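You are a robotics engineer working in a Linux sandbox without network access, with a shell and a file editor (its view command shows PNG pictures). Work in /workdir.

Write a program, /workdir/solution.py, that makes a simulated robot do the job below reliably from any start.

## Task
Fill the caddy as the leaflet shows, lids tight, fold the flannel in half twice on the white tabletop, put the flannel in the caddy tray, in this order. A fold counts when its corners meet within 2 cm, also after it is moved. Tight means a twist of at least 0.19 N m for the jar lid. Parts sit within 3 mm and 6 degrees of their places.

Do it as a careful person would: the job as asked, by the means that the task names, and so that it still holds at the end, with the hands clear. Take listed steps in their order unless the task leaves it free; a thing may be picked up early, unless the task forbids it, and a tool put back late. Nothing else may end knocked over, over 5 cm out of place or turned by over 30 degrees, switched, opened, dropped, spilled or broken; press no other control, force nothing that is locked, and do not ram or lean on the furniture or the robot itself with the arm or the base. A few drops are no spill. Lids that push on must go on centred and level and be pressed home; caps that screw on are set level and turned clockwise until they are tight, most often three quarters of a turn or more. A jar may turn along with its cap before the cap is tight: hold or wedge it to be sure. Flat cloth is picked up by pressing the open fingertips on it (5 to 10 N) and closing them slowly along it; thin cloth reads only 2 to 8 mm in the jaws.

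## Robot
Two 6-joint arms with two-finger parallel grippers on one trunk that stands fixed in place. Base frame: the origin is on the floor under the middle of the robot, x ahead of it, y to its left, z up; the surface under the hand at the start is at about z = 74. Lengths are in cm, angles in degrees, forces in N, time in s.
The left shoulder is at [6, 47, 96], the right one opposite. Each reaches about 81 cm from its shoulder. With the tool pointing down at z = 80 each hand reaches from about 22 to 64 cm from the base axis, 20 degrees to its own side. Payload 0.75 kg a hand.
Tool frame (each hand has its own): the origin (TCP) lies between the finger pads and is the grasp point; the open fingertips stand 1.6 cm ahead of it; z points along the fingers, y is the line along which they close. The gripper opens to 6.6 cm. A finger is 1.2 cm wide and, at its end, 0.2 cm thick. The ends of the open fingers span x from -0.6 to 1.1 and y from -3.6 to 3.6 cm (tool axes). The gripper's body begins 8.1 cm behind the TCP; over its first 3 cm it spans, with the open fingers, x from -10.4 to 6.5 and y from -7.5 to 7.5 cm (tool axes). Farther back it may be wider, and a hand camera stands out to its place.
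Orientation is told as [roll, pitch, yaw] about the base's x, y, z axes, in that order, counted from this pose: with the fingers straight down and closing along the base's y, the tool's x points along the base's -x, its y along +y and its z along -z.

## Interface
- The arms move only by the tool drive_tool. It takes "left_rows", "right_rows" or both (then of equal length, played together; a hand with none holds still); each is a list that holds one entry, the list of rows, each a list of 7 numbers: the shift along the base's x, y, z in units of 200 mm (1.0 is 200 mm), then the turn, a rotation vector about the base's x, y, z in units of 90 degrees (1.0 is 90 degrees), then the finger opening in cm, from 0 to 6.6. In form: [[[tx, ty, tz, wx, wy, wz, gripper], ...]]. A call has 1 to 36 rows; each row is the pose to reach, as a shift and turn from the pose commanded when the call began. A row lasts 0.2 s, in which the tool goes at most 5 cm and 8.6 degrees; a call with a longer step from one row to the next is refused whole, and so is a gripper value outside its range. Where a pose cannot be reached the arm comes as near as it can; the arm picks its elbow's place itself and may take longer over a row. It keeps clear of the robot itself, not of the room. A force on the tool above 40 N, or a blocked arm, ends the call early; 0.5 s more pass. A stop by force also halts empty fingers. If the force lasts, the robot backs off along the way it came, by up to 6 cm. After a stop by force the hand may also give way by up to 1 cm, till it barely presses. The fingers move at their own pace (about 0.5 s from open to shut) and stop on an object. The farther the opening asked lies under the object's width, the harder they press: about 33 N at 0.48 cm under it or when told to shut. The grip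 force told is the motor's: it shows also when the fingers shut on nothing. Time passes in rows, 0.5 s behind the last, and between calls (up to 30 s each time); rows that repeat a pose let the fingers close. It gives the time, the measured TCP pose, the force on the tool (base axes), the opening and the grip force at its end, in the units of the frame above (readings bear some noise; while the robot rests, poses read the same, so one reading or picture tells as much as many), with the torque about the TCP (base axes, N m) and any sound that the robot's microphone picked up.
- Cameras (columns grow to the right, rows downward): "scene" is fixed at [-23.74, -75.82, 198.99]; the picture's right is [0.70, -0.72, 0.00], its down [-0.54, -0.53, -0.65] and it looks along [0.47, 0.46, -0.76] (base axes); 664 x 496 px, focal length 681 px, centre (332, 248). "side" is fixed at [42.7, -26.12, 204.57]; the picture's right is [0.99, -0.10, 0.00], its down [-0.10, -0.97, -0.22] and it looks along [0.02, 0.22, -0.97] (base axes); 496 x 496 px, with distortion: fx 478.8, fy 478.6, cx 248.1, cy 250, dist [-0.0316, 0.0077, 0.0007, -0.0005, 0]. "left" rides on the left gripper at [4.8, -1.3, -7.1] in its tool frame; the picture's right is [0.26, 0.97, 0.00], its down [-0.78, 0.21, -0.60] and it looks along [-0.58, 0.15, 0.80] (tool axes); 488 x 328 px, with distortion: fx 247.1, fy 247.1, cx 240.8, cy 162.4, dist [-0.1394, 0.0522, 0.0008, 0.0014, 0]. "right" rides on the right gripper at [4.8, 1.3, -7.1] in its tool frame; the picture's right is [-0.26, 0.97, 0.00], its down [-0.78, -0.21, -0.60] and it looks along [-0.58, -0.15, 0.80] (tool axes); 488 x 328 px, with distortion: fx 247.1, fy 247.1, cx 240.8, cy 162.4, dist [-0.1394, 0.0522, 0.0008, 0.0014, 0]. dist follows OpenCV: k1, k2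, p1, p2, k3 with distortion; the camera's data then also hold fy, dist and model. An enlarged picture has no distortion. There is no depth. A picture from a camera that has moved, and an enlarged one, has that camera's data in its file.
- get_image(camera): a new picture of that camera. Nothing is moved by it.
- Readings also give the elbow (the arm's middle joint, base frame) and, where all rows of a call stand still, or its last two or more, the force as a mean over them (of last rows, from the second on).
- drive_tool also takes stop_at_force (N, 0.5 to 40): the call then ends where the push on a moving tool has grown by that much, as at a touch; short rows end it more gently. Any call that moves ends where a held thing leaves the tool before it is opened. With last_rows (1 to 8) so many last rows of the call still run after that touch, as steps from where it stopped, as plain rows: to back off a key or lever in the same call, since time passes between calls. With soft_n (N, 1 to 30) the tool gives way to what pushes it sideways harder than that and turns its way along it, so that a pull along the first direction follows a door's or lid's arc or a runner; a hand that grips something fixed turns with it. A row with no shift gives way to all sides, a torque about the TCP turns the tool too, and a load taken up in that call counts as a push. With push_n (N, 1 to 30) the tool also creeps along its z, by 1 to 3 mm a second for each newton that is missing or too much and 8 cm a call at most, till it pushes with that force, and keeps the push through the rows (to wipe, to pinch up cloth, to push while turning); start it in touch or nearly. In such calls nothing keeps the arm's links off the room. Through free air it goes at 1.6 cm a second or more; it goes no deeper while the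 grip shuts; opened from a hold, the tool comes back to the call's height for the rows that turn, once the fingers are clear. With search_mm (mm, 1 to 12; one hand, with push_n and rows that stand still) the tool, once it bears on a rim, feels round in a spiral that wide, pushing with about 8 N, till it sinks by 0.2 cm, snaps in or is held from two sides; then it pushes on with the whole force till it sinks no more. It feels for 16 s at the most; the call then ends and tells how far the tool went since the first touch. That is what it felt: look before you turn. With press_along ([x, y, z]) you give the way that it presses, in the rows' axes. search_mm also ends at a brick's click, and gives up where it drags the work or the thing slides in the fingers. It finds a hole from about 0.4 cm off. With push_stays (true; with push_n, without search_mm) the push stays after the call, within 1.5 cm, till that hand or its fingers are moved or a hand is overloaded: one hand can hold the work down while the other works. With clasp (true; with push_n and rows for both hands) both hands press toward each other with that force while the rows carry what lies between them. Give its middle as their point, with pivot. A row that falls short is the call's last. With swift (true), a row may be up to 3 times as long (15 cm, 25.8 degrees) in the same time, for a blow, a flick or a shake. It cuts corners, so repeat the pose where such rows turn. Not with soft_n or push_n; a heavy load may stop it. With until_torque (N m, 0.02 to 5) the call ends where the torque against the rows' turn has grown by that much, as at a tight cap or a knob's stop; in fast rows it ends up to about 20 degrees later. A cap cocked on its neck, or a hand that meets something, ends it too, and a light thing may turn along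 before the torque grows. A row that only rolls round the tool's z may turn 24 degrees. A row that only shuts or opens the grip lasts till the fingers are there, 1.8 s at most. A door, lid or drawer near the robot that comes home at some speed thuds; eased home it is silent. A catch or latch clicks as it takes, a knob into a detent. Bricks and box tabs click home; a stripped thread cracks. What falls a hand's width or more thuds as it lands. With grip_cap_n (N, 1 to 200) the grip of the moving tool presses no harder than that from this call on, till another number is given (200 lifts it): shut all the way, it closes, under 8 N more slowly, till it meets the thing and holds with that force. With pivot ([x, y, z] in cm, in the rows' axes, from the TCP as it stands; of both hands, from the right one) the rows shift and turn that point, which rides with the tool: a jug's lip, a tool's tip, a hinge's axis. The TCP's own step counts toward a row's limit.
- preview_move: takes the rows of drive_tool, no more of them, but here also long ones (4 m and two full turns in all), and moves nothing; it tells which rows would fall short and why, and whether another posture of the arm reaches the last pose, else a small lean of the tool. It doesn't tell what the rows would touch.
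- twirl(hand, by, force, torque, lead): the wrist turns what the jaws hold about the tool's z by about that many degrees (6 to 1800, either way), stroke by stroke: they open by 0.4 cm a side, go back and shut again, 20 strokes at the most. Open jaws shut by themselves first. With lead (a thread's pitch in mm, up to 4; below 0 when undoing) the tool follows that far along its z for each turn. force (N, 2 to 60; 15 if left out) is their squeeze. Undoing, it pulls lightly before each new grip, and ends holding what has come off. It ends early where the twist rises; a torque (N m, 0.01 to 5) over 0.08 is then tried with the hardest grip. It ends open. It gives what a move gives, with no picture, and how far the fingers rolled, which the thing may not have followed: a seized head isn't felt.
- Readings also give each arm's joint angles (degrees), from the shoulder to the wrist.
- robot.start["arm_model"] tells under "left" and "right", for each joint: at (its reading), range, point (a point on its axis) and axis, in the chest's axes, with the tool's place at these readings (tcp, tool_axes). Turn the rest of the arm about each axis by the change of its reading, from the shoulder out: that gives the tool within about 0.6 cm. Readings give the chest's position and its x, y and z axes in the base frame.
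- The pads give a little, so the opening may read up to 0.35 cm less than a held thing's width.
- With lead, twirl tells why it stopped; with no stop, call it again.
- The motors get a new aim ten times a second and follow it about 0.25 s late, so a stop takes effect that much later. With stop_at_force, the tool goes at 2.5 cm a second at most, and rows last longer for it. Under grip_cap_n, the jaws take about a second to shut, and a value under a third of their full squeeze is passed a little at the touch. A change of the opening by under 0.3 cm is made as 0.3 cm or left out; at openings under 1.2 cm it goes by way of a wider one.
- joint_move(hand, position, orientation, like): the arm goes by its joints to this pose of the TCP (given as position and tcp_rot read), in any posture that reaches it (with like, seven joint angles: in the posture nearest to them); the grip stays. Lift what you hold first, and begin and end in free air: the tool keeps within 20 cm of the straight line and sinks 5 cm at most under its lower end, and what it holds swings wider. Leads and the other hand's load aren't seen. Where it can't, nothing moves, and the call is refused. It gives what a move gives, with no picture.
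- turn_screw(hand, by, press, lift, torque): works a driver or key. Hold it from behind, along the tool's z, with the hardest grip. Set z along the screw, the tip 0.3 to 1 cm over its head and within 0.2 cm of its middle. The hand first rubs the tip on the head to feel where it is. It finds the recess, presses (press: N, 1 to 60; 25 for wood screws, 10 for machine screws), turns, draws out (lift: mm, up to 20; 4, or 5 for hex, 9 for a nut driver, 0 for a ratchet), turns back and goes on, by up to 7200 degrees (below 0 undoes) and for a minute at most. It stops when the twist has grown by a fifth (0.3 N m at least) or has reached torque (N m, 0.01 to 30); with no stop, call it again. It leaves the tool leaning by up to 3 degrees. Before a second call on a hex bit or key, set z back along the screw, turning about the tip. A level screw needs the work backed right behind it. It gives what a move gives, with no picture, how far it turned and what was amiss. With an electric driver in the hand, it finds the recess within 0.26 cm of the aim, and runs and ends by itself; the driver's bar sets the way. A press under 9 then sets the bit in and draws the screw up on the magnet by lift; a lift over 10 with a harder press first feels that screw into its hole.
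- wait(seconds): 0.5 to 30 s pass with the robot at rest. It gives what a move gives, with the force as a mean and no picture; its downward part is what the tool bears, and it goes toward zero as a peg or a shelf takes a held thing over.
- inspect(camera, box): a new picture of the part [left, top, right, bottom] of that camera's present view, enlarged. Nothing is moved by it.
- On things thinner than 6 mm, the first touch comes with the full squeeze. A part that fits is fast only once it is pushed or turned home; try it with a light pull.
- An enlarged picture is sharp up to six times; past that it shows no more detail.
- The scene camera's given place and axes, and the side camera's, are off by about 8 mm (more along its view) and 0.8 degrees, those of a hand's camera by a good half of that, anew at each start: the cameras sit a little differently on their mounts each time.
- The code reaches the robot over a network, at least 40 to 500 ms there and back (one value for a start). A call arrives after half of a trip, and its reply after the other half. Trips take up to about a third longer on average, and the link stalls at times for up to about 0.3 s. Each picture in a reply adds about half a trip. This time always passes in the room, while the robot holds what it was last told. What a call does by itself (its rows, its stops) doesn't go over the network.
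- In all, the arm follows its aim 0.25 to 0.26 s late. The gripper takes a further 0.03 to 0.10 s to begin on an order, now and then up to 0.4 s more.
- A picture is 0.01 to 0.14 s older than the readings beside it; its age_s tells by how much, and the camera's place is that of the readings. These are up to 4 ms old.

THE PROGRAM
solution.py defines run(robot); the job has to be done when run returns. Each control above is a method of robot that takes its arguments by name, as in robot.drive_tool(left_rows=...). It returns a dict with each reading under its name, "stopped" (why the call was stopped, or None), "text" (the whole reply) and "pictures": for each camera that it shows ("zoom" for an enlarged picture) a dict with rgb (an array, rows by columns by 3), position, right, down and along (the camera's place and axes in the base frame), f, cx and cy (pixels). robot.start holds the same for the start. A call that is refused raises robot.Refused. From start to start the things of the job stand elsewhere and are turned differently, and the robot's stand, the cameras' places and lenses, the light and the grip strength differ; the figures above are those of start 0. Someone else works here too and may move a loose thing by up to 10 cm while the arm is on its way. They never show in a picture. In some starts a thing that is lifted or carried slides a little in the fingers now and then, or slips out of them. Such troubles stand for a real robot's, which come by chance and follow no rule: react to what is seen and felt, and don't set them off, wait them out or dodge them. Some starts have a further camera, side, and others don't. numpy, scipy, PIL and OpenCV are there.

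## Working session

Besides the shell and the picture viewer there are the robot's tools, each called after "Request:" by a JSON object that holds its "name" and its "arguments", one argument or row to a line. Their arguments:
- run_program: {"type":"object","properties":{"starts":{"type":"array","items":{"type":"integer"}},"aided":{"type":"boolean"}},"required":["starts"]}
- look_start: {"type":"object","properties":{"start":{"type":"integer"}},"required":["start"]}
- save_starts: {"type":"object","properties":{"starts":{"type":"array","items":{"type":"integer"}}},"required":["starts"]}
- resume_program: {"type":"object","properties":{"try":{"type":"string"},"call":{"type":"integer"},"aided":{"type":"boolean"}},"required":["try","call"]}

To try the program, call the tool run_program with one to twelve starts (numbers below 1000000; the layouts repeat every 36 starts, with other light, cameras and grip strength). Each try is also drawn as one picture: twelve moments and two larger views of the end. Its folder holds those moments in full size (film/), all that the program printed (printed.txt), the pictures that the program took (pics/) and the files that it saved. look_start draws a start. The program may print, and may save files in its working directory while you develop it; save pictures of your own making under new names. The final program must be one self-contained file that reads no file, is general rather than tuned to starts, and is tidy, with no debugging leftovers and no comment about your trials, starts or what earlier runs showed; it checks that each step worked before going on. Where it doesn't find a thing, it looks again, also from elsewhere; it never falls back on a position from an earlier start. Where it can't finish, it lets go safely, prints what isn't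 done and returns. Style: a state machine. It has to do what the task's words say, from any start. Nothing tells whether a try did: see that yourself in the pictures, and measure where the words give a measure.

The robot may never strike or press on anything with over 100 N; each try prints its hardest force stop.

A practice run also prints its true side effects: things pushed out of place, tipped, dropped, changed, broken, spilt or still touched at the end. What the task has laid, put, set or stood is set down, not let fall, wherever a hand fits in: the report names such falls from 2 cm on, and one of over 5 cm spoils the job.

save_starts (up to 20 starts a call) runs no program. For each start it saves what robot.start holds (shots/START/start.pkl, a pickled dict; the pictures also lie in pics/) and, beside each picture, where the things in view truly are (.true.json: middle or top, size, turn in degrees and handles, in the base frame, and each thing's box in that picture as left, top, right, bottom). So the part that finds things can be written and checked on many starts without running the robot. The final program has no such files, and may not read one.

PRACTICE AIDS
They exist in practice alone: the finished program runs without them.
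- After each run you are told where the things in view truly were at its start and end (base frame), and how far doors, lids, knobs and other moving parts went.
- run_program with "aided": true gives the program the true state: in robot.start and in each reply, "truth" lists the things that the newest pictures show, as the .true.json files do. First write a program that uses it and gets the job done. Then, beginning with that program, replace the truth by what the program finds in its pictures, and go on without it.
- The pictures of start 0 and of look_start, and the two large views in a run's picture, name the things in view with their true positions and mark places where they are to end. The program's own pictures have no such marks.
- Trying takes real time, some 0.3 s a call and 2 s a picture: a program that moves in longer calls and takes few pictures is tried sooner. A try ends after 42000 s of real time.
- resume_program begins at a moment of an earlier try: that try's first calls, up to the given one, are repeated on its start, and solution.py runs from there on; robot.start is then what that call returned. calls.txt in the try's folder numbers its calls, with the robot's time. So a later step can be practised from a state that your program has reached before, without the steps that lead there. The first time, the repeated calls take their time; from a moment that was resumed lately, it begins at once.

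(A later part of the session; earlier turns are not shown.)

View /workdir/view/m.png

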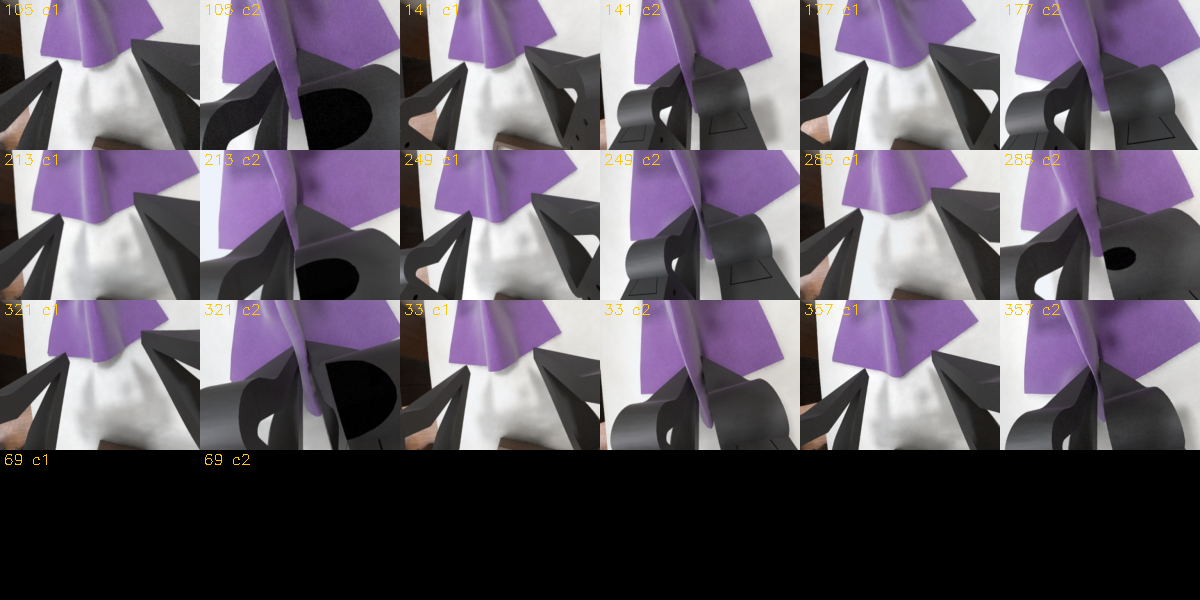

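```bash
cd /workdir && wc -l src/*.py && cat src/72_touch.py && cat src/75_folding.py
```

```text
    16 src/00_head.py
    92 src/10_geometry.py
    48 src/15_kinematics.py
   239 src/20_arm.py
   216 src/30_view.py
   109 src/35_caddy.py
   123 src/37_parts.py
   121 src/40_eyes.py
   105 src/50_bench.py
   117 src/55_scout.py
   165 src/60_handling.py
   127 src/62_fitting.py
    95 src/70_outline.py
   185 src/72_touch.py
   163 src/75_folding.py
   108 src/77_stowing.py
   162 src/90_job.py
  2191 total
# ---------------------------------------------------------------- fingertips on cloth

def fingertips_at(rotation, point):
    return frame(rotation, point - rotation @ TIP)


def resting_at(rotation, point):
    """The hand's pose with the lower edge of its fingertips on the point's level."""
    return fingertips_at(rotation, point + 0.6 * abs(rotation[2, 0]) * UP)


def lay_track(rotation, end, way, knots):
    """Poses that lay hanging cloth along a way; a knot is (distance before the end, height, lean)."""
    knots = np.array(knots, float)
    gone = np.append(0, np.cumsum(length(np.diff(knots[:, :2], axis=0))))
    steps = np.linspace(0, gone[-1], int(gone[-1] / 1.1) + 2)
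    return [fingertips_at(turn(np.cross(-way, UP) * math.radians(lean)) @ rotation, end - before * way + height * UP)
            for before, height, lean in zip(*(np.interp(steps, gone, column) for column in knots.T))]


class Toucher:
    """Finds the flannel, and lands on it, drags, pinches and lays it."""

    MARGINS = ((36, 1.5), (30, 0.8), (20, 0.3))

    def __init__(self, rig, eyes, bench, scout):
        self.rig, self.eyes, self.bench, self.scout = rig, eyes, bench, scout

    def border_from_above(self, places, level):
        points = [np.zeros((0, 3))]
        for x, y in places:
            arms = self.rig.arms if y > -6 else self.rig.arms[::-1]
            view = self.scout.overlook(arms[0], x, y, 30.0) or self.scout.overlook(arms[1], x, y, 30.0)
            if view:
                points.append(cloth_border(view, level))
        return np.vstack(points)

    def find(self, expected, level=TABLE_Z + 0.2):
        """The flannel's outline; it is looked for where it is expected, then all over the table."""
        guess, seen = expected, 0.0
        for attempt in range(4):
            (x, y), reach = guess.middle[:2], np.ptp(guess.corners[:, 0]) / 2
            places = [(x - 1, y)] if reach < 10 and not attempt else [(x - 0.7 * reach, y), (x + 0.55 * reach, y)]
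            points = self.border_from_above(places, level)
            if len(points) < 60 or attempt == 2:
                points = self.border_from_above([(30, 12), (43, 12), (55, 12), (40, 38), (42, -22)], level)
            if len(points) >= 60:
                corners, seen = fit_sides(box_around(points, expected.forward), points)
                guess = Outline(corners)
                spy_outline(self, guess, seen, points)  #dbg
                if seen.min() > 0.45 and guess.sides.min() > 0.4 * SHEET:
                    return guess
        raise Trouble("the flannel's outline is not in sight")

    def look_down(self, arm, outline, side):
        """The outline, corrected by what the hand's own camera shows around one side."""
        corners, seen = fit_sides(outline.corners, cloth_border(self.eyes.look(arm.side), outline.corners[0, 2]))
        dbg('DOWN', arm.side, seen, length(corners - outline.corners))  #dbg
        if min(seen[side - 1], seen[side], seen[side - 3]) < 0.06:
            raise Trouble("the flannel is not where it was")
        return Outline(corners)

    def first_fit(self, options, demands, purpose, margins=MARGINS):
        """The first option with room for the hands and the cloth; demands(option) gives their poses and points."""
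        obstacles, to_caddy = self.bench.obstacles(), inverse(self.eyes.caddy)
        for elbow, gap in margins:
            for option in options:
                poses, cloth = demands(option)
                if (all((np.abs(carry(to_caddy, point)[:2]) - CADDY_HALF).max() > gap / 2 for point in cloth)
                        and all(arm.reaches(pose, elbow, 100.0) for arm in poses for pose in poses[arm])
                        and all(hand_gap(carry(inverse(pose), obstacles), 6.0) > gap
                                and self.bench.room_gap(pose) > -4 * (pose[0, 3] > 45)
                                for arm in poses for pose in poses[arm])):
                    return option
        raise Trouble(f"there is no room to {purpose}")

    def come_over(self, goals, grip=None):
        """Bring the hands to poses above the flannel, passing over the caddy's things."""
        rig = self.rig
        if len(goals) == 1:
            self.scout.park(rig.other(*goals))
        low = {arm: shifted(arm.pose, (Scout.TRAVEL_Z - arm.place[2]) * UP) for arm in goals
               if arm.place[2] < Scout.TRAVEL_Z - 1}
        if low:
            rig.move_all(low)
        rig.move_all({arm: shifted(pose, max(Scout.TRAVEL_Z - pose[2, 3], 0) * UP) for arm, pose in goals.items()},
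                     4.0, grip)

    def land(self, places, width, force, pulls=None):
        """Set the open fingertips down at their places ({arm: (rotation, point)}) and bear on them.

        Returns the commands that keep up the force, and the points touched.
        """
        rig = self.rig
        poses = {arm: resting_at(*place) for arm, place in places.items()}
        rig.move_all({arm: shifted(pose, 2.5 * UP) for arm, pose in poses.items()}, grip=width)
        rig.move_all({arm: shifted(pose, 0.9 * UP) for arm, pose in poses.items()}, 1.0)
        for height in (0.8, 0.7, 0.6):
            if max(length((arm.place - pose[:3, 3])[:2]) for arm, pose in poses.items()) > 0.07:
                rig.follow({arm: arm.line(shifted(pose, height * UP), 1.0, least=3) for arm, pose in poses.items()})
        paths = {arm: arm.line(pose, 0.3, least=3) for arm, pose in poses.items()}
        down = {arm: arm.commands(path) for arm, path in paths.items()}
        self.play({arm: rows + [arm.pressing(rows[-1], f) for f in (2, 4, 5)] for arm, rows in down.items()})
        touched, commands = {}, {}
        for arm, (rotation, point) in places.items():
            point = at_height(point, arm.lowest)
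            touched[arm] = point + (pulls[arm] if pulls else 0)
            here, there = (arm.joints_for(resting_at(rotation, p)) for p in (point, touched[arm]))
            middle, half = arm.slack(here)
            base = here + middle + half * np.sign(paths[arm][-1] - paths[arm][0])
            commands[arm] = [arm.pressing(base + (there - here) * part, f)
                             for part, f in ((0.5, 5), (1, 5), (1, (5 + force) / 2), (1, force))]
        self.play(commands)
        return {arm: rows[-1] for arm, rows in commands.items()}, touched

    def play(self, commands, grips=None):
        stop = self.rig.play(commands, grips)
        if stop:
            raise Trouble(stop)

    def shut(self, hold, rows=2):
        """Close the fingers slowly, each step taking that many rows, while the arms keep their commands."""
        for _ in range(4):
            widths = {arm: np.append(np.repeat(np.arange(min(arm.grip, arm.width + 0.1) - 0.33, 0.2, -0.33), rows),
                                     [0.0] * 3) for arm in hold}
            count = max(len(some) for some in widths.values())
            if not self.rig.play({arm: [hold[arm]] * count for arm in hold}, widths):
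                return

    def rise(self, hold, height):
        """Ease the force off and lift the hands straight up."""
        paths = {arm: arm.commands(arm.line(shifted(arm.pose, (height + 0.1) * UP), max(0.4, height / 4), least=3))
                 for arm in hold}
        self.play({arm: list(np.linspace(hold[arm], path[0], 4)[1:-1]) + path for arm, path in paths.items()})

    def drag(self, outline, goal, hands, width, stretch=0.0):
        """Slide the flannel to a goal; hands: {arm: (x, y, yaw, lean)} in the flannel's own axes."""
        begin, end = table_values(outline.pose), table_values(goal.pose)
        end[2] = begin[2] + math.degrees(wrap(math.radians(end[2] - begin[2])))

        def track(arm, option, count, level=outline.corners[0, 2]):
            (x, y, yaw, lean), (twist, more, share) = hands[arm], option
            rotation = hand_rotation(math.radians(yaw + twist), math.radians(lean + more))
            return [table_pose(*(begin + (end - begin) * part))
                    @ resting_at(rotation, np.array([x, share * y + np.sign(y) * stretch * part, level - TABLE_Z]))
                    for part in np.linspace(0, 1, count)]

        options = sorted(itertools.product((0, -45, 45, -90, 90), (0, 10, 20, 30), (1.0, 0.65)),
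                         key=lambda option: abs(option[0]) / 30 + option[1] / 10 + 6 * (1 - option[2]))
        chosen = {arm: self.first_fit(options, lambda option: ({arm: track(arm, option, 5)}, []), "drag the flannel")
                  for arm in hands}
        dbg('DRAG', begin, end, list(chosen.values()))  #dbg
        first = {arm: track(arm, option, 1)[0] for arm, option in chosen.items()}
        self.come_over(first, width)
        _, touched = self.land({arm: (pose[:3, :3], at_height(carry(pose, TIP), outline.corners[0, 2]))
                                for arm, pose in first.items()}, width, 5.0)
        count = 8 + int(length(end[:2] - begin[:2]) / 1.5 + abs(end[2] - begin[2]) / 7)
        commands = {arm: [arm.pressing(command, 4.5) for command in
                          arm.commands([arm.joints_for(pose) for pose in track(arm, option, count, touched[arm][2])])]
                    for arm, option in chosen.items()}
        self.play(commands)
        self.rise({arm: rows[-1] for arm, rows in commands.items()}, 4.0)

    def lay(self, tracks, way):
        """Lay what hangs from the hands along their tracks, open the fingers and lift them off."""
        rig = self.rig
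        rig.move_all({arm: shifted(track[0], 3 * UP) for arm, track in tracks.items()}, 1.5)
        rig.follow({arm: arm.line(track[0], 1.5) + [arm.joints_for(pose) for pose in track]
                    for arm, track in tracks.items()})
        widths = [1, 2, 3, 4, 5, 6, 6]
        rig.play({arm: arm.commands([arm.joints_for(shifted(track[-1], width * (0.1 * UP + 0.35 * way)))
                                     for width in widths]) for arm, track in tracks.items()},
                 dict.fromkeys(tracks, widths))
        rig.move_all({arm: shifted(arm.pose, 7 * UP + 1.5 * way) for arm in tracks}, 1.5)

    def put_down(self):
        """Lower cloth that is still in the fingers onto what lies below, and let go."""
        holding = [arm for arm in self.rig.arms if arm.grip < 0.5]
        if holding:
            over_caddy = min((np.abs(carry(inverse(self.eyes.caddy), arm.tip)[:2]) - CADDY_HALF).max()
                             for arm in holding) < 8
            drop = max(min(arm.tip[2] for arm in holding) - TABLE_Z - (4.0 if over_caddy else 1.0), 0)
            self.rig.play({arm: arm.commands(arm.line(shifted(arm.pose, -drop * UP), 1.2)) for arm in holding},
                          stop_at_force=15)
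            self.rig.play({arm: [arm.q + arm.lag] * 5 for arm in holding}, dict.fromkeys(holding, [1, 2, 3, 4, 5]))
# ---------------------------------------------------------------- folding the flannel

AHEAD = np.array([1.0, 0.0, 0.0])
ASIDE = np.array([0.0, 1.0, 0.0])
HALF_SHEET = SHEET / 2


def edge_rotation(inward, lean, camera_inside):
    """The fingers close along an edge of the flannel and lean toward its inside."""
    return hand_rotation(heading(-inward if camera_inside else inward), math.radians(lean), heading(inward))


class Folder(Toucher):
    """Folds by pinching up the middle line, so that both halves hang, and laying them down together."""

    LINES = np.arange(1.0, 24.0, 1.0)
    PINCH_LEAN = 28
    BITES = ((4.6, 38), (6.8, 30), (9.0, 24))
    BITE_HEIGHT = 0.55
    BITE_WIDTH = 5.5
    SLOPE = 5
    HIGHER = 1.0

    def sheet_place(self):
        """Where the open flannel is to lie for the first fold."""
        def demands(sheet):
            pinches = {arm: resting_at(edge_rotation(sheet.inward(side), 14, False), sheet.spot(side, 2.5))
                       for arm, side in zip(self.rig.arms, (LEFT, RIGHT))}
            tracks = self.sheet_tracks(sheet, {arm: carry(pose, TIP) for arm, pose in pinches.items()})
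            sweep = sheet.middle - 5 * AHEAD + 16.7 * with_height(circle(24), 0.0)
            return ({arm: [pinches[arm], *tracks[arm][::-4], tracks[arm][0]] for arm in tracks},
                    np.vstack([sheet.border, sweep]))

        options = [Outline.placed(x, y, 0, SHEET, SHEET) for y in self.LINES for x in (42.0, 39.5)]
        return self.first_fit(options, demands, "fold the flannel")

    def spread(self, sheet, goal):
        """Draw the open flannel to its place by the near corners, stretching it flat."""
        x, y = 3.0 - sheet.depth / 2, sheet.sides[NEAR] / 2 - 2.5
        self.drag(sheet, goal, {self.rig.left: (x, y, -90, 10), self.rig.right: (x, -y, 90, 10)}, 2.0,
                  float(np.clip((SHEET - sheet.sides[NEAR]) / 2 + 0.3, 0.3, 1.3)))

    def sheet_tracks(self, sheet, held):
        hang, apart = HALF_SHEET - 1.7, length(held[self.rig.left] - held[self.rig.right])
        knots = [(hang + 7, hang + 0.5, 10), (hang + 5.5, hang - 1.5, 8), (hang - 1, hang - 3, 3), (6, 5.5, 0),
                 (1.5, 0.3, 0), (0, 0.3, 0)]
        end = sheet.middle - 12 * AHEAD
        return {arm: lay_track(edge_rotation(-sign * ASIDE, 14, False),
                               at_height(end + sign * apart / 2 * ASIDE, held[arm][2] + 0.35), -AHEAD, knots)
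                for arm, sign in zip(self.rig.arms, (1, -1))}

    def fold_sheet(self, sheet):
        """The first fold: each hand pinches up one end of the middle line. Returns where the strip should lie."""
        left, right = self.rig.arms
        sides = {left: LEFT, right: RIGHT}
        self.come_over({arm: resting_at(edge_rotation(sheet.inward(side), 14, False), sheet.spot(side, 2.5) + 13 * UP)
                        for arm, side in sides.items()}, 4.0)
        spots = {arm: self.look_down(arm, sheet, side).spot(side, 2.5) for arm, side in sides.items()}
        outward = {arm: unit(spots[arm] - spots[self.rig.other(arm)]) for arm in spots}
        rotations = {arm: edge_rotation(-outward[arm], 14, False) for arm in spots}
        hold, held = self.land({arm: (rotations[arm], spots[arm] + 0.1 * UP) for arm in spots}, 4.0, 7.0,
                               {arm: 0.3 * outward[arm] for arm in spots})
        self.shut(hold)
        dbg('PINCH1', left.width, right.width)  #dbg
        self.check_layers(2, left, right)
        self.rig.move_all({arm: resting_at(rotations[arm], held[arm] + (HALF_SHEET + 1.8) * UP) for arm in held}, 1.5)
        self.check_layers(2, left, right)
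        self.lay(self.sheet_tracks(sheet, held), -AHEAD)
        return Outline.placed(sheet.middle[0] - 6.3, sheet.middle[1], 0, HALF_SHEET, SHEET)

    @staticmethod
    def check_layers(layers, *arms):
        if not all(0.045 * layers < arm.width < 0.1 * layers + 0.25 for arm in arms):
            raise Trouble("the fingers do not hold the flannel as meant")

    def strip_place(self):
        """Where the strip is to lie, lengthwise and with its fold on the left, for the second fold."""
        def demands(goal):
            pinch = goal.spot(NEAR, 3.0)
            return ({self.rig.left: [resting_at(edge_rotation(goal.forward, self.PINCH_LEAN, True), pinch)],
                     self.rig.right: self.bite_poses(pinch, goal.forward)}, goal.border)

        options = [Outline.placed(39.5, y, -90, HALF_SHEET, SHEET) for y in self.LINES + 0.5]
        return self.first_fit(options, demands, "fold the flannel again")

    def turn_strip(self, strip, goal):
        self.drag(strip, goal, {self.rig.left: (0, 9, 0, 18), self.rig.right: (0, -9, 90, 18)}, 1.5, 0.35)

    def bite_poses(self, foot, across):
        return [resting_at(edge_rotation(-across, lean, True), foot + distance * across + self.BITE_HEIGHT * UP)
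                for distance, lean in self.BITES]

    def fold_strip(self, strip):
        """The second fold. Returns where the packet should lie.

        The left hand pinches up the middle line near the first fold. The right hand carries
        that crease on toward the open edge, bite by bite, and keeps the last bite.
        """
        rig, (left, right) = self.rig, self.rig.arms
        sides = {left: NEAR, right: FAR}
        self.come_over({arm: resting_at(edge_rotation(strip.inward(side), 22, True), strip.spot(side, 1.0) + 13 * UP)
                        for arm, side in sides.items()}, Arm.OPEN)
        seen = {arm: self.look_down(arm, strip, side) for arm, side in sides.items()}
        across = unit(seen[left].inward(NEAR) - seen[right].inward(FAR))
        edge = seen[right].spot(FAR, 0.0)
        hold, _ = self.land({left: (edge_rotation(across, self.PINCH_LEAN, True), seen[left].spot(NEAR, 3.0) - 0.1 * UP)},
                            Arm.OPEN, 7.0)
        spy_tent(self, None)  #dbg
        self.shut(hold)
        spy_tent(self, 'PINCH2')  #dbg
        self.check_layers(4, left)
        for pose in self.bite_poses(edge + ((left.tip - edge) @ across) * across, across):
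            self.bite(pose)
        return self.lay_strip(across, hold)

    def bite(self, pose):
        """The right hand lets go, straddles the ridge at the pose and closes on it."""
        rig, arm = self.rig, self.rig.right
        if arm.grip < 1:
            rig.play({arm: [arm.q + arm.lag] * 4}, {arm: [1.5, 3.0, 4.5, self.BITE_WIDTH]})
        rig.move(arm, pose @ frame(None, -(1.5 if arm.grip < Arm.OPEN else 5.0) * UP), pace=2.0, grip=self.BITE_WIDTH)
        rig.move(arm, pose, pace=0.7)
        rig.follow({arm: arm.line(pose, 1.0, least=3)})
        self.shut({arm: arm.q + arm.lag}, 1)
        spy_tent(self, 'BITE')  #dbg
        self.check_layers(4, *rig.arms)

    def lay_strip(self, across, hold):
        """Lift the ridge till the halves hang, and lay them toward the robot."""
        left, right = self.rig.arms
        apart, hang = (right.tip - left.tip) @ across, 12.0
        middle = at_height((left.tip + right.tip) / 2, TABLE_Z)
        knots = [(hang + 8, hang + 1, 20), (hang + 5.5, hang - 1, 20), (hang - 2, hang - 3, 20), (4, 5.5, 6),
                 (1, 0.5, 0), (0, 0.5, 0)]
        hands = {left: (1, self.PINCH_LEAN + self.SLOPE, 0.0), right: (-1, self.BITES[-1][1] - self.SLOPE, self.HIGHER)}

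        def hanging(y):
            return {arm: fingertips_at(edge_rotation(sign * across, lean, True),
                                       np.array([middle[0], y, TABLE_Z + hang + 3.5 + up]) - sign * apart / 2 * across)
                    for arm, (sign, lean, up) in hands.items()}

        def tracks(end):
            return {arm: lay_track(edge_rotation(-sign * ASIDE, lean, True),
                                   np.array([end[0], end[1] + sign * (apart / 2 + 0.05), TABLE_Z + 0.25 + max(up, 0) / 2]),
                                   -AHEAD, knots) for arm, (sign, lean, up) in hands.items()}

        def packet(end):
            return Outline.placed(end[0] + 4.2, end[1] - 1.0, 0, HALF_SHEET, HALF_SHEET)

        lines = sorted(self.LINES - 3, key=lambda y: abs(y - middle[1]))
        end = self.first_fit([(x, y) for y in lines for x in (30.0, 28.0)],
                             lambda end: ({arm: track[::-3] + track[:1] for arm, track in tracks(end).items()},
                                          np.vstack([packet(end).border, packet(end).border + 8 * AHEAD])),
                             "lay the flannel down")
        line = self.first_fit(np.linspace(middle[1], end[1] - 3, 8),
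                              lambda y: ({arm: [pose] for arm, pose in hanging(y).items()}, []), "lift the flannel")
        dbg('LAY2', middle, line, end, apart)  #dbg
        self.rise(hold, 0.4)
        self.rig.move_all(hanging(line), 1.2)
        spy_tent(self, 'HANG')  #dbg
        self.check_layers(4, left, right)
        self.lay(tracks(end), -AHEAD)
        return packet(end)
```

```bash
cd /workdir && cat dev/f2.py && cat dev/exp70.py && cat dev/mk2.sh && cat dev/cs.sh
```

```text
def tcorn(me):
    me.eyes.look('scene'); return np.array(me.rig.robot.truth['flannel']['own_corners'])
class Spy:
    def __init__(s,me,tag):
        s.me=me; s.T=T=tcorn(me); i=np.argsort(T[:,0]); n,f=sorted(i[:2],key=lambda k:-T[k,2]),sorted(i[2:],key=lambda k:-T[k,2]); s.o=[*n,*f]; s.k=0
        s.log=['%s d %.2f'%(tag,(T[s.o[0]]+T[s.o[2]]-T[s.o[1]]-T[s.o[3]])[0]/2)]; s.mid=T.mean(0); s.M=np.array(me.rig.robot.truth['flannel']['centre'])
    def centre(s,seen,across):
        fw=np.cross(UP,across); mid=2*s.M-s.mid; p=mid+(s.mid-mid)*3/14.85; s.log.append('seen %.2f land %.2f skew %.2f len %.1f'%((seen.spot(NEAR,3.0)-p)@fw,(s.me.rig.left.tip-p)@fw,(mid-s.mid)@fw,seen.sides[NEAR]))
    def __call__(s,name,pic=True):
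        L,R=s.me.rig.arms; C=tcorn(s.me); D=(C-s.T)[s.o]; s.k+=1
        if name=='hang': s.log.append('hang %.2f/%.2f z%s y%s'%(L.width,R.width,(C-C.mean(0))[s.o,2].round(1),(C-C.mean(0))[s.o,1].round(1)))
        elif name=='end':
            s.log.append('END %.2f x%s y%s'%(length(C[:,None]-C).max(),(C-C.mean(0))[s.o,0].round(1),(C-C.mean(0))[s.o,1].round(1))); dbg('F2',' | '.join(s.log).replace('. ','.0 '))
        else: s.log.append('%s %.2f/%.2f u%s'%(name,L.width,R.width,D[:,0].round(1))+(' at %.1f'%(L.tip-s.mid)[0] if s.k==1 else ''))
        if pic: jpg('b%d'%s.k,s.me.eyes.look('right'))
def spy_tent(me,label):
    if label=='HANG': me.spy('hang')
def start_fold(self,strip,tag,inset=3.0,force=7.0,bias=0.0):
    rig,(left,right)=self.rig,self.rig.arms; sides={left:NEAR,right:FAR}
    self.come_over({arm:resting_at(edge_rotation(strip.inward(side),22,True),strip.spot(side,1.0)+13*UP) for arm,side in sides.items()},Arm.OPEN)
    seen={arm:self.look_down(arm,strip,side) for arm,side in sides.items()}; across=unit(seen[left].inward(NEAR)-seen[right].inward(FAR)); edge=seen[right].spot(FAR,0.0); self.spy=Spy(self,tag)
    hold,_=self.land({left:(edge_rotation(across,self.PINCH_LEAN,True),seen[left].spot(NEAR,inset)-0.1*UP+bias*AHEAD)},Arm.OPEN,force); self.spy.centre(seen[left],across); self.shut(hold); self.spy('L')
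    return across,edge,hold
def drive(raw,fold):
    robot=Logged(raw); job=Job(robot); cached_calibration(robot,job.rig,job.eyes,job.scout); job.calibrated=True; job.to_do=[]; job.TRIES=1; F=job.folder; k=counter()
    def fs(strip):
        try: return fold(F,strip,k)
        finally:
            if hasattr(F,'spy'): F.spy('end',False)
    F.fold_strip=fs; job.stow=lambda:None; job.give_up=lambda:None; job.run()
def drive_all(raw,fold):
    robot=Logged(raw); job=Job(robot); cached_calibration(robot,job.rig,job.eyes,job.scout); job.calibrated=True; F=job.folder; k=counter()
    def fs(strip):
        job.TRIES=0; dbg('AT',robot.n); _pk.dump((strip.corners,job.eyes.caddy),open('strip.pk','wb'))
        try: return fold(F,strip,k)
        finally:
            if hasattr(F,'spy'): F.spy('end',False)
    F.fold_strip=fs; job.stow=lambda:None; job.give_up=lambda:None; job.run()
def mis(self,name):
    s=self.spy; C=tcorn(self)[s.o]; L,R=self.rig.arms; D=(C[0]-C[1]+C[2]-C[3])/2
    s.log.append('%s %.2f/%.2f g%.1f y%.1f z%.1f'%(name,L.width,R.width,(C[0]-C[1]-C[2]+C[3])[0]/2,D[1],D[2]))
def lay_track2(rotation,end,way,knots,counts):
    steps=np.concatenate([k+np.arange(n)/n for k,n in enumerate(counts)]+[[len(counts)]])
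    return [fingertips_at(turn(np.cross(-way,UP)*math.radians(lean))@rotation,end-before*way+height*UP) for before,height,lean in zip(*(np.interp(steps,np.arange(len(knots)),c) for c in np.array(knots,float).T))]
def lay_pair(self,leans,apart,up,y,lam=20):
    L,R=self.rig.arms; T={}
    for a,s,u in ((L,1,0),(R,-1,up)):
        h=12+u; K=[(h+8,h+1,lam),(h+5.5,h-1,lam),(h-2,h-3,lam),(4+u/2,5.5+u/2,lam*.5),(1,.5,0),(0,.5,0)]
        T[a]=lay_track2(edge_rotation(-s*ASIDE,leans[a],True),np.array([30-u,y+s*apart/2,TABLE_Z+.25]),-AHEAD,K,(3,7,6,5,1))
    self.lay(T,-AHEAD); return Outline.placed(34.2,y-1,0,HALF_SHEET,HALF_SHEET)
def finish_tent(self,across,H,ll,lr,lam=20):
    rig,(L,R)=self.rig,self.rig.arms
    rig.move_all({a:shifted(a.pose,(17.5-H)*UP) for a in (L,R)},1.2)
    def plane(v): return v@across,v[2]
    c=tcorn(self).mean(0); uc,zc=plane(c-L.tip); uR,zR=plane(R.tip-L.tip); s=math.atan2(-zc,uc)-math.pi/4
    along,up=uR*math.cos(s)-zR*math.sin(s),uR*math.sin(s)+zR*math.cos(s); sd=math.degrees(s)
    self.spy.log.append('slope %.0f along %.1f up %.1f'%(sd,along,up))
    leans={L:min((ll+sd+28)/2,36),R:max(lr-sd,10)}; mid=at_height((L.tip+R.tip)/2,TABLE_Z+16)
    rig.move_all({a:fingertips_at(edge_rotation(g*across,leans[a],True),mid-g*along/2*across+u*UP) for a,g,u in ((L,1,0),(R,-1,up))},1.2)
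    self.spy('hang',False)
    return lay_pair(self,leans,along+.1,up,mid[1]+1.5,lam)
def tent(self,strip,k):
    rig,(L,R)=self.rig,self.rig.arms; lr=40
    inward,H,tilt,K,N=((1.3,5.5,22,[(8.3,1.5,6.6),(8.3,1.5,4.5),(8.1,.8,1.2),(8.1,.8,0)],(3,9,2)),(.5,7.0,14,[(8.2,4.0,6.6),(8.2,4.0,5.0),(7.6,2.2,1.2),(7.5,2.0,0)],(3,10,2)))[k%2]
    across,edge,hold=start_fold(self,strip,'AB'[k%2],3.0,7,-.3); foot=edge+((L.tip-edge)@across)*across; p=at_height(L.tip,TABLE_Z); ll=28-tilt; self.spy.log.append('foot %.2f'%(foot-p)[0]); foot=p
    self.rise(hold,.5); rig.move(L,fingertips_at(edge_rotation(across,ll,True),p+H*UP+inward*across),pace=.8); self.spy('T',False)
    def at(d,z): return fingertips_at(edge_rotation(-across,lr,True),foot+d*across+z*UP)
    goal=at(*K[0][:2]); rig.move(R,goal@frame(None,-6*UP),pace=1.5); jpg('c1',self.eyes.look('right')); rig.move(R,goal,pace=.7); rig.follow({R:R.line(goal,1.0,least=3)})
    S=np.vstack([np.linspace(a,b,n+1)[1:] for a,b,n in zip(K,K[1:],N)]+[[K[-1]]*3]); rig.play({R:R.commands([R.joints_for(at(d,z)) for d,z,w in S])},{R:S[:,2]})
    self.spy('b',False); jpg('c2',self.eyes.look('right'))
    return finish_tent(self,across,H,ll,lr,20)
def main(raw): drive(raw,tent)
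#!/bin/bash
cd /workdir; rm -f cache/count; cat src/*.py dev/harness.py dev/calib0.py dev/show.py "$@" > solution.py; python3 -m py_compile solution.py && echo ok
#!/bin/bash
# cloth summary of a run
cd /workdir; for d in runs/$1_*; do echo "== ${d#runs/}"; grep -E "${2:-SEEN|PINCH|BITE|SCOOP|TROUBLE|CRASH|Error}" $d/debug.txt | sed 's/  */ /g; s/\[ /[/g' | cut -c1-${3:-150}; tail -1 $d/printed.txt; done
```

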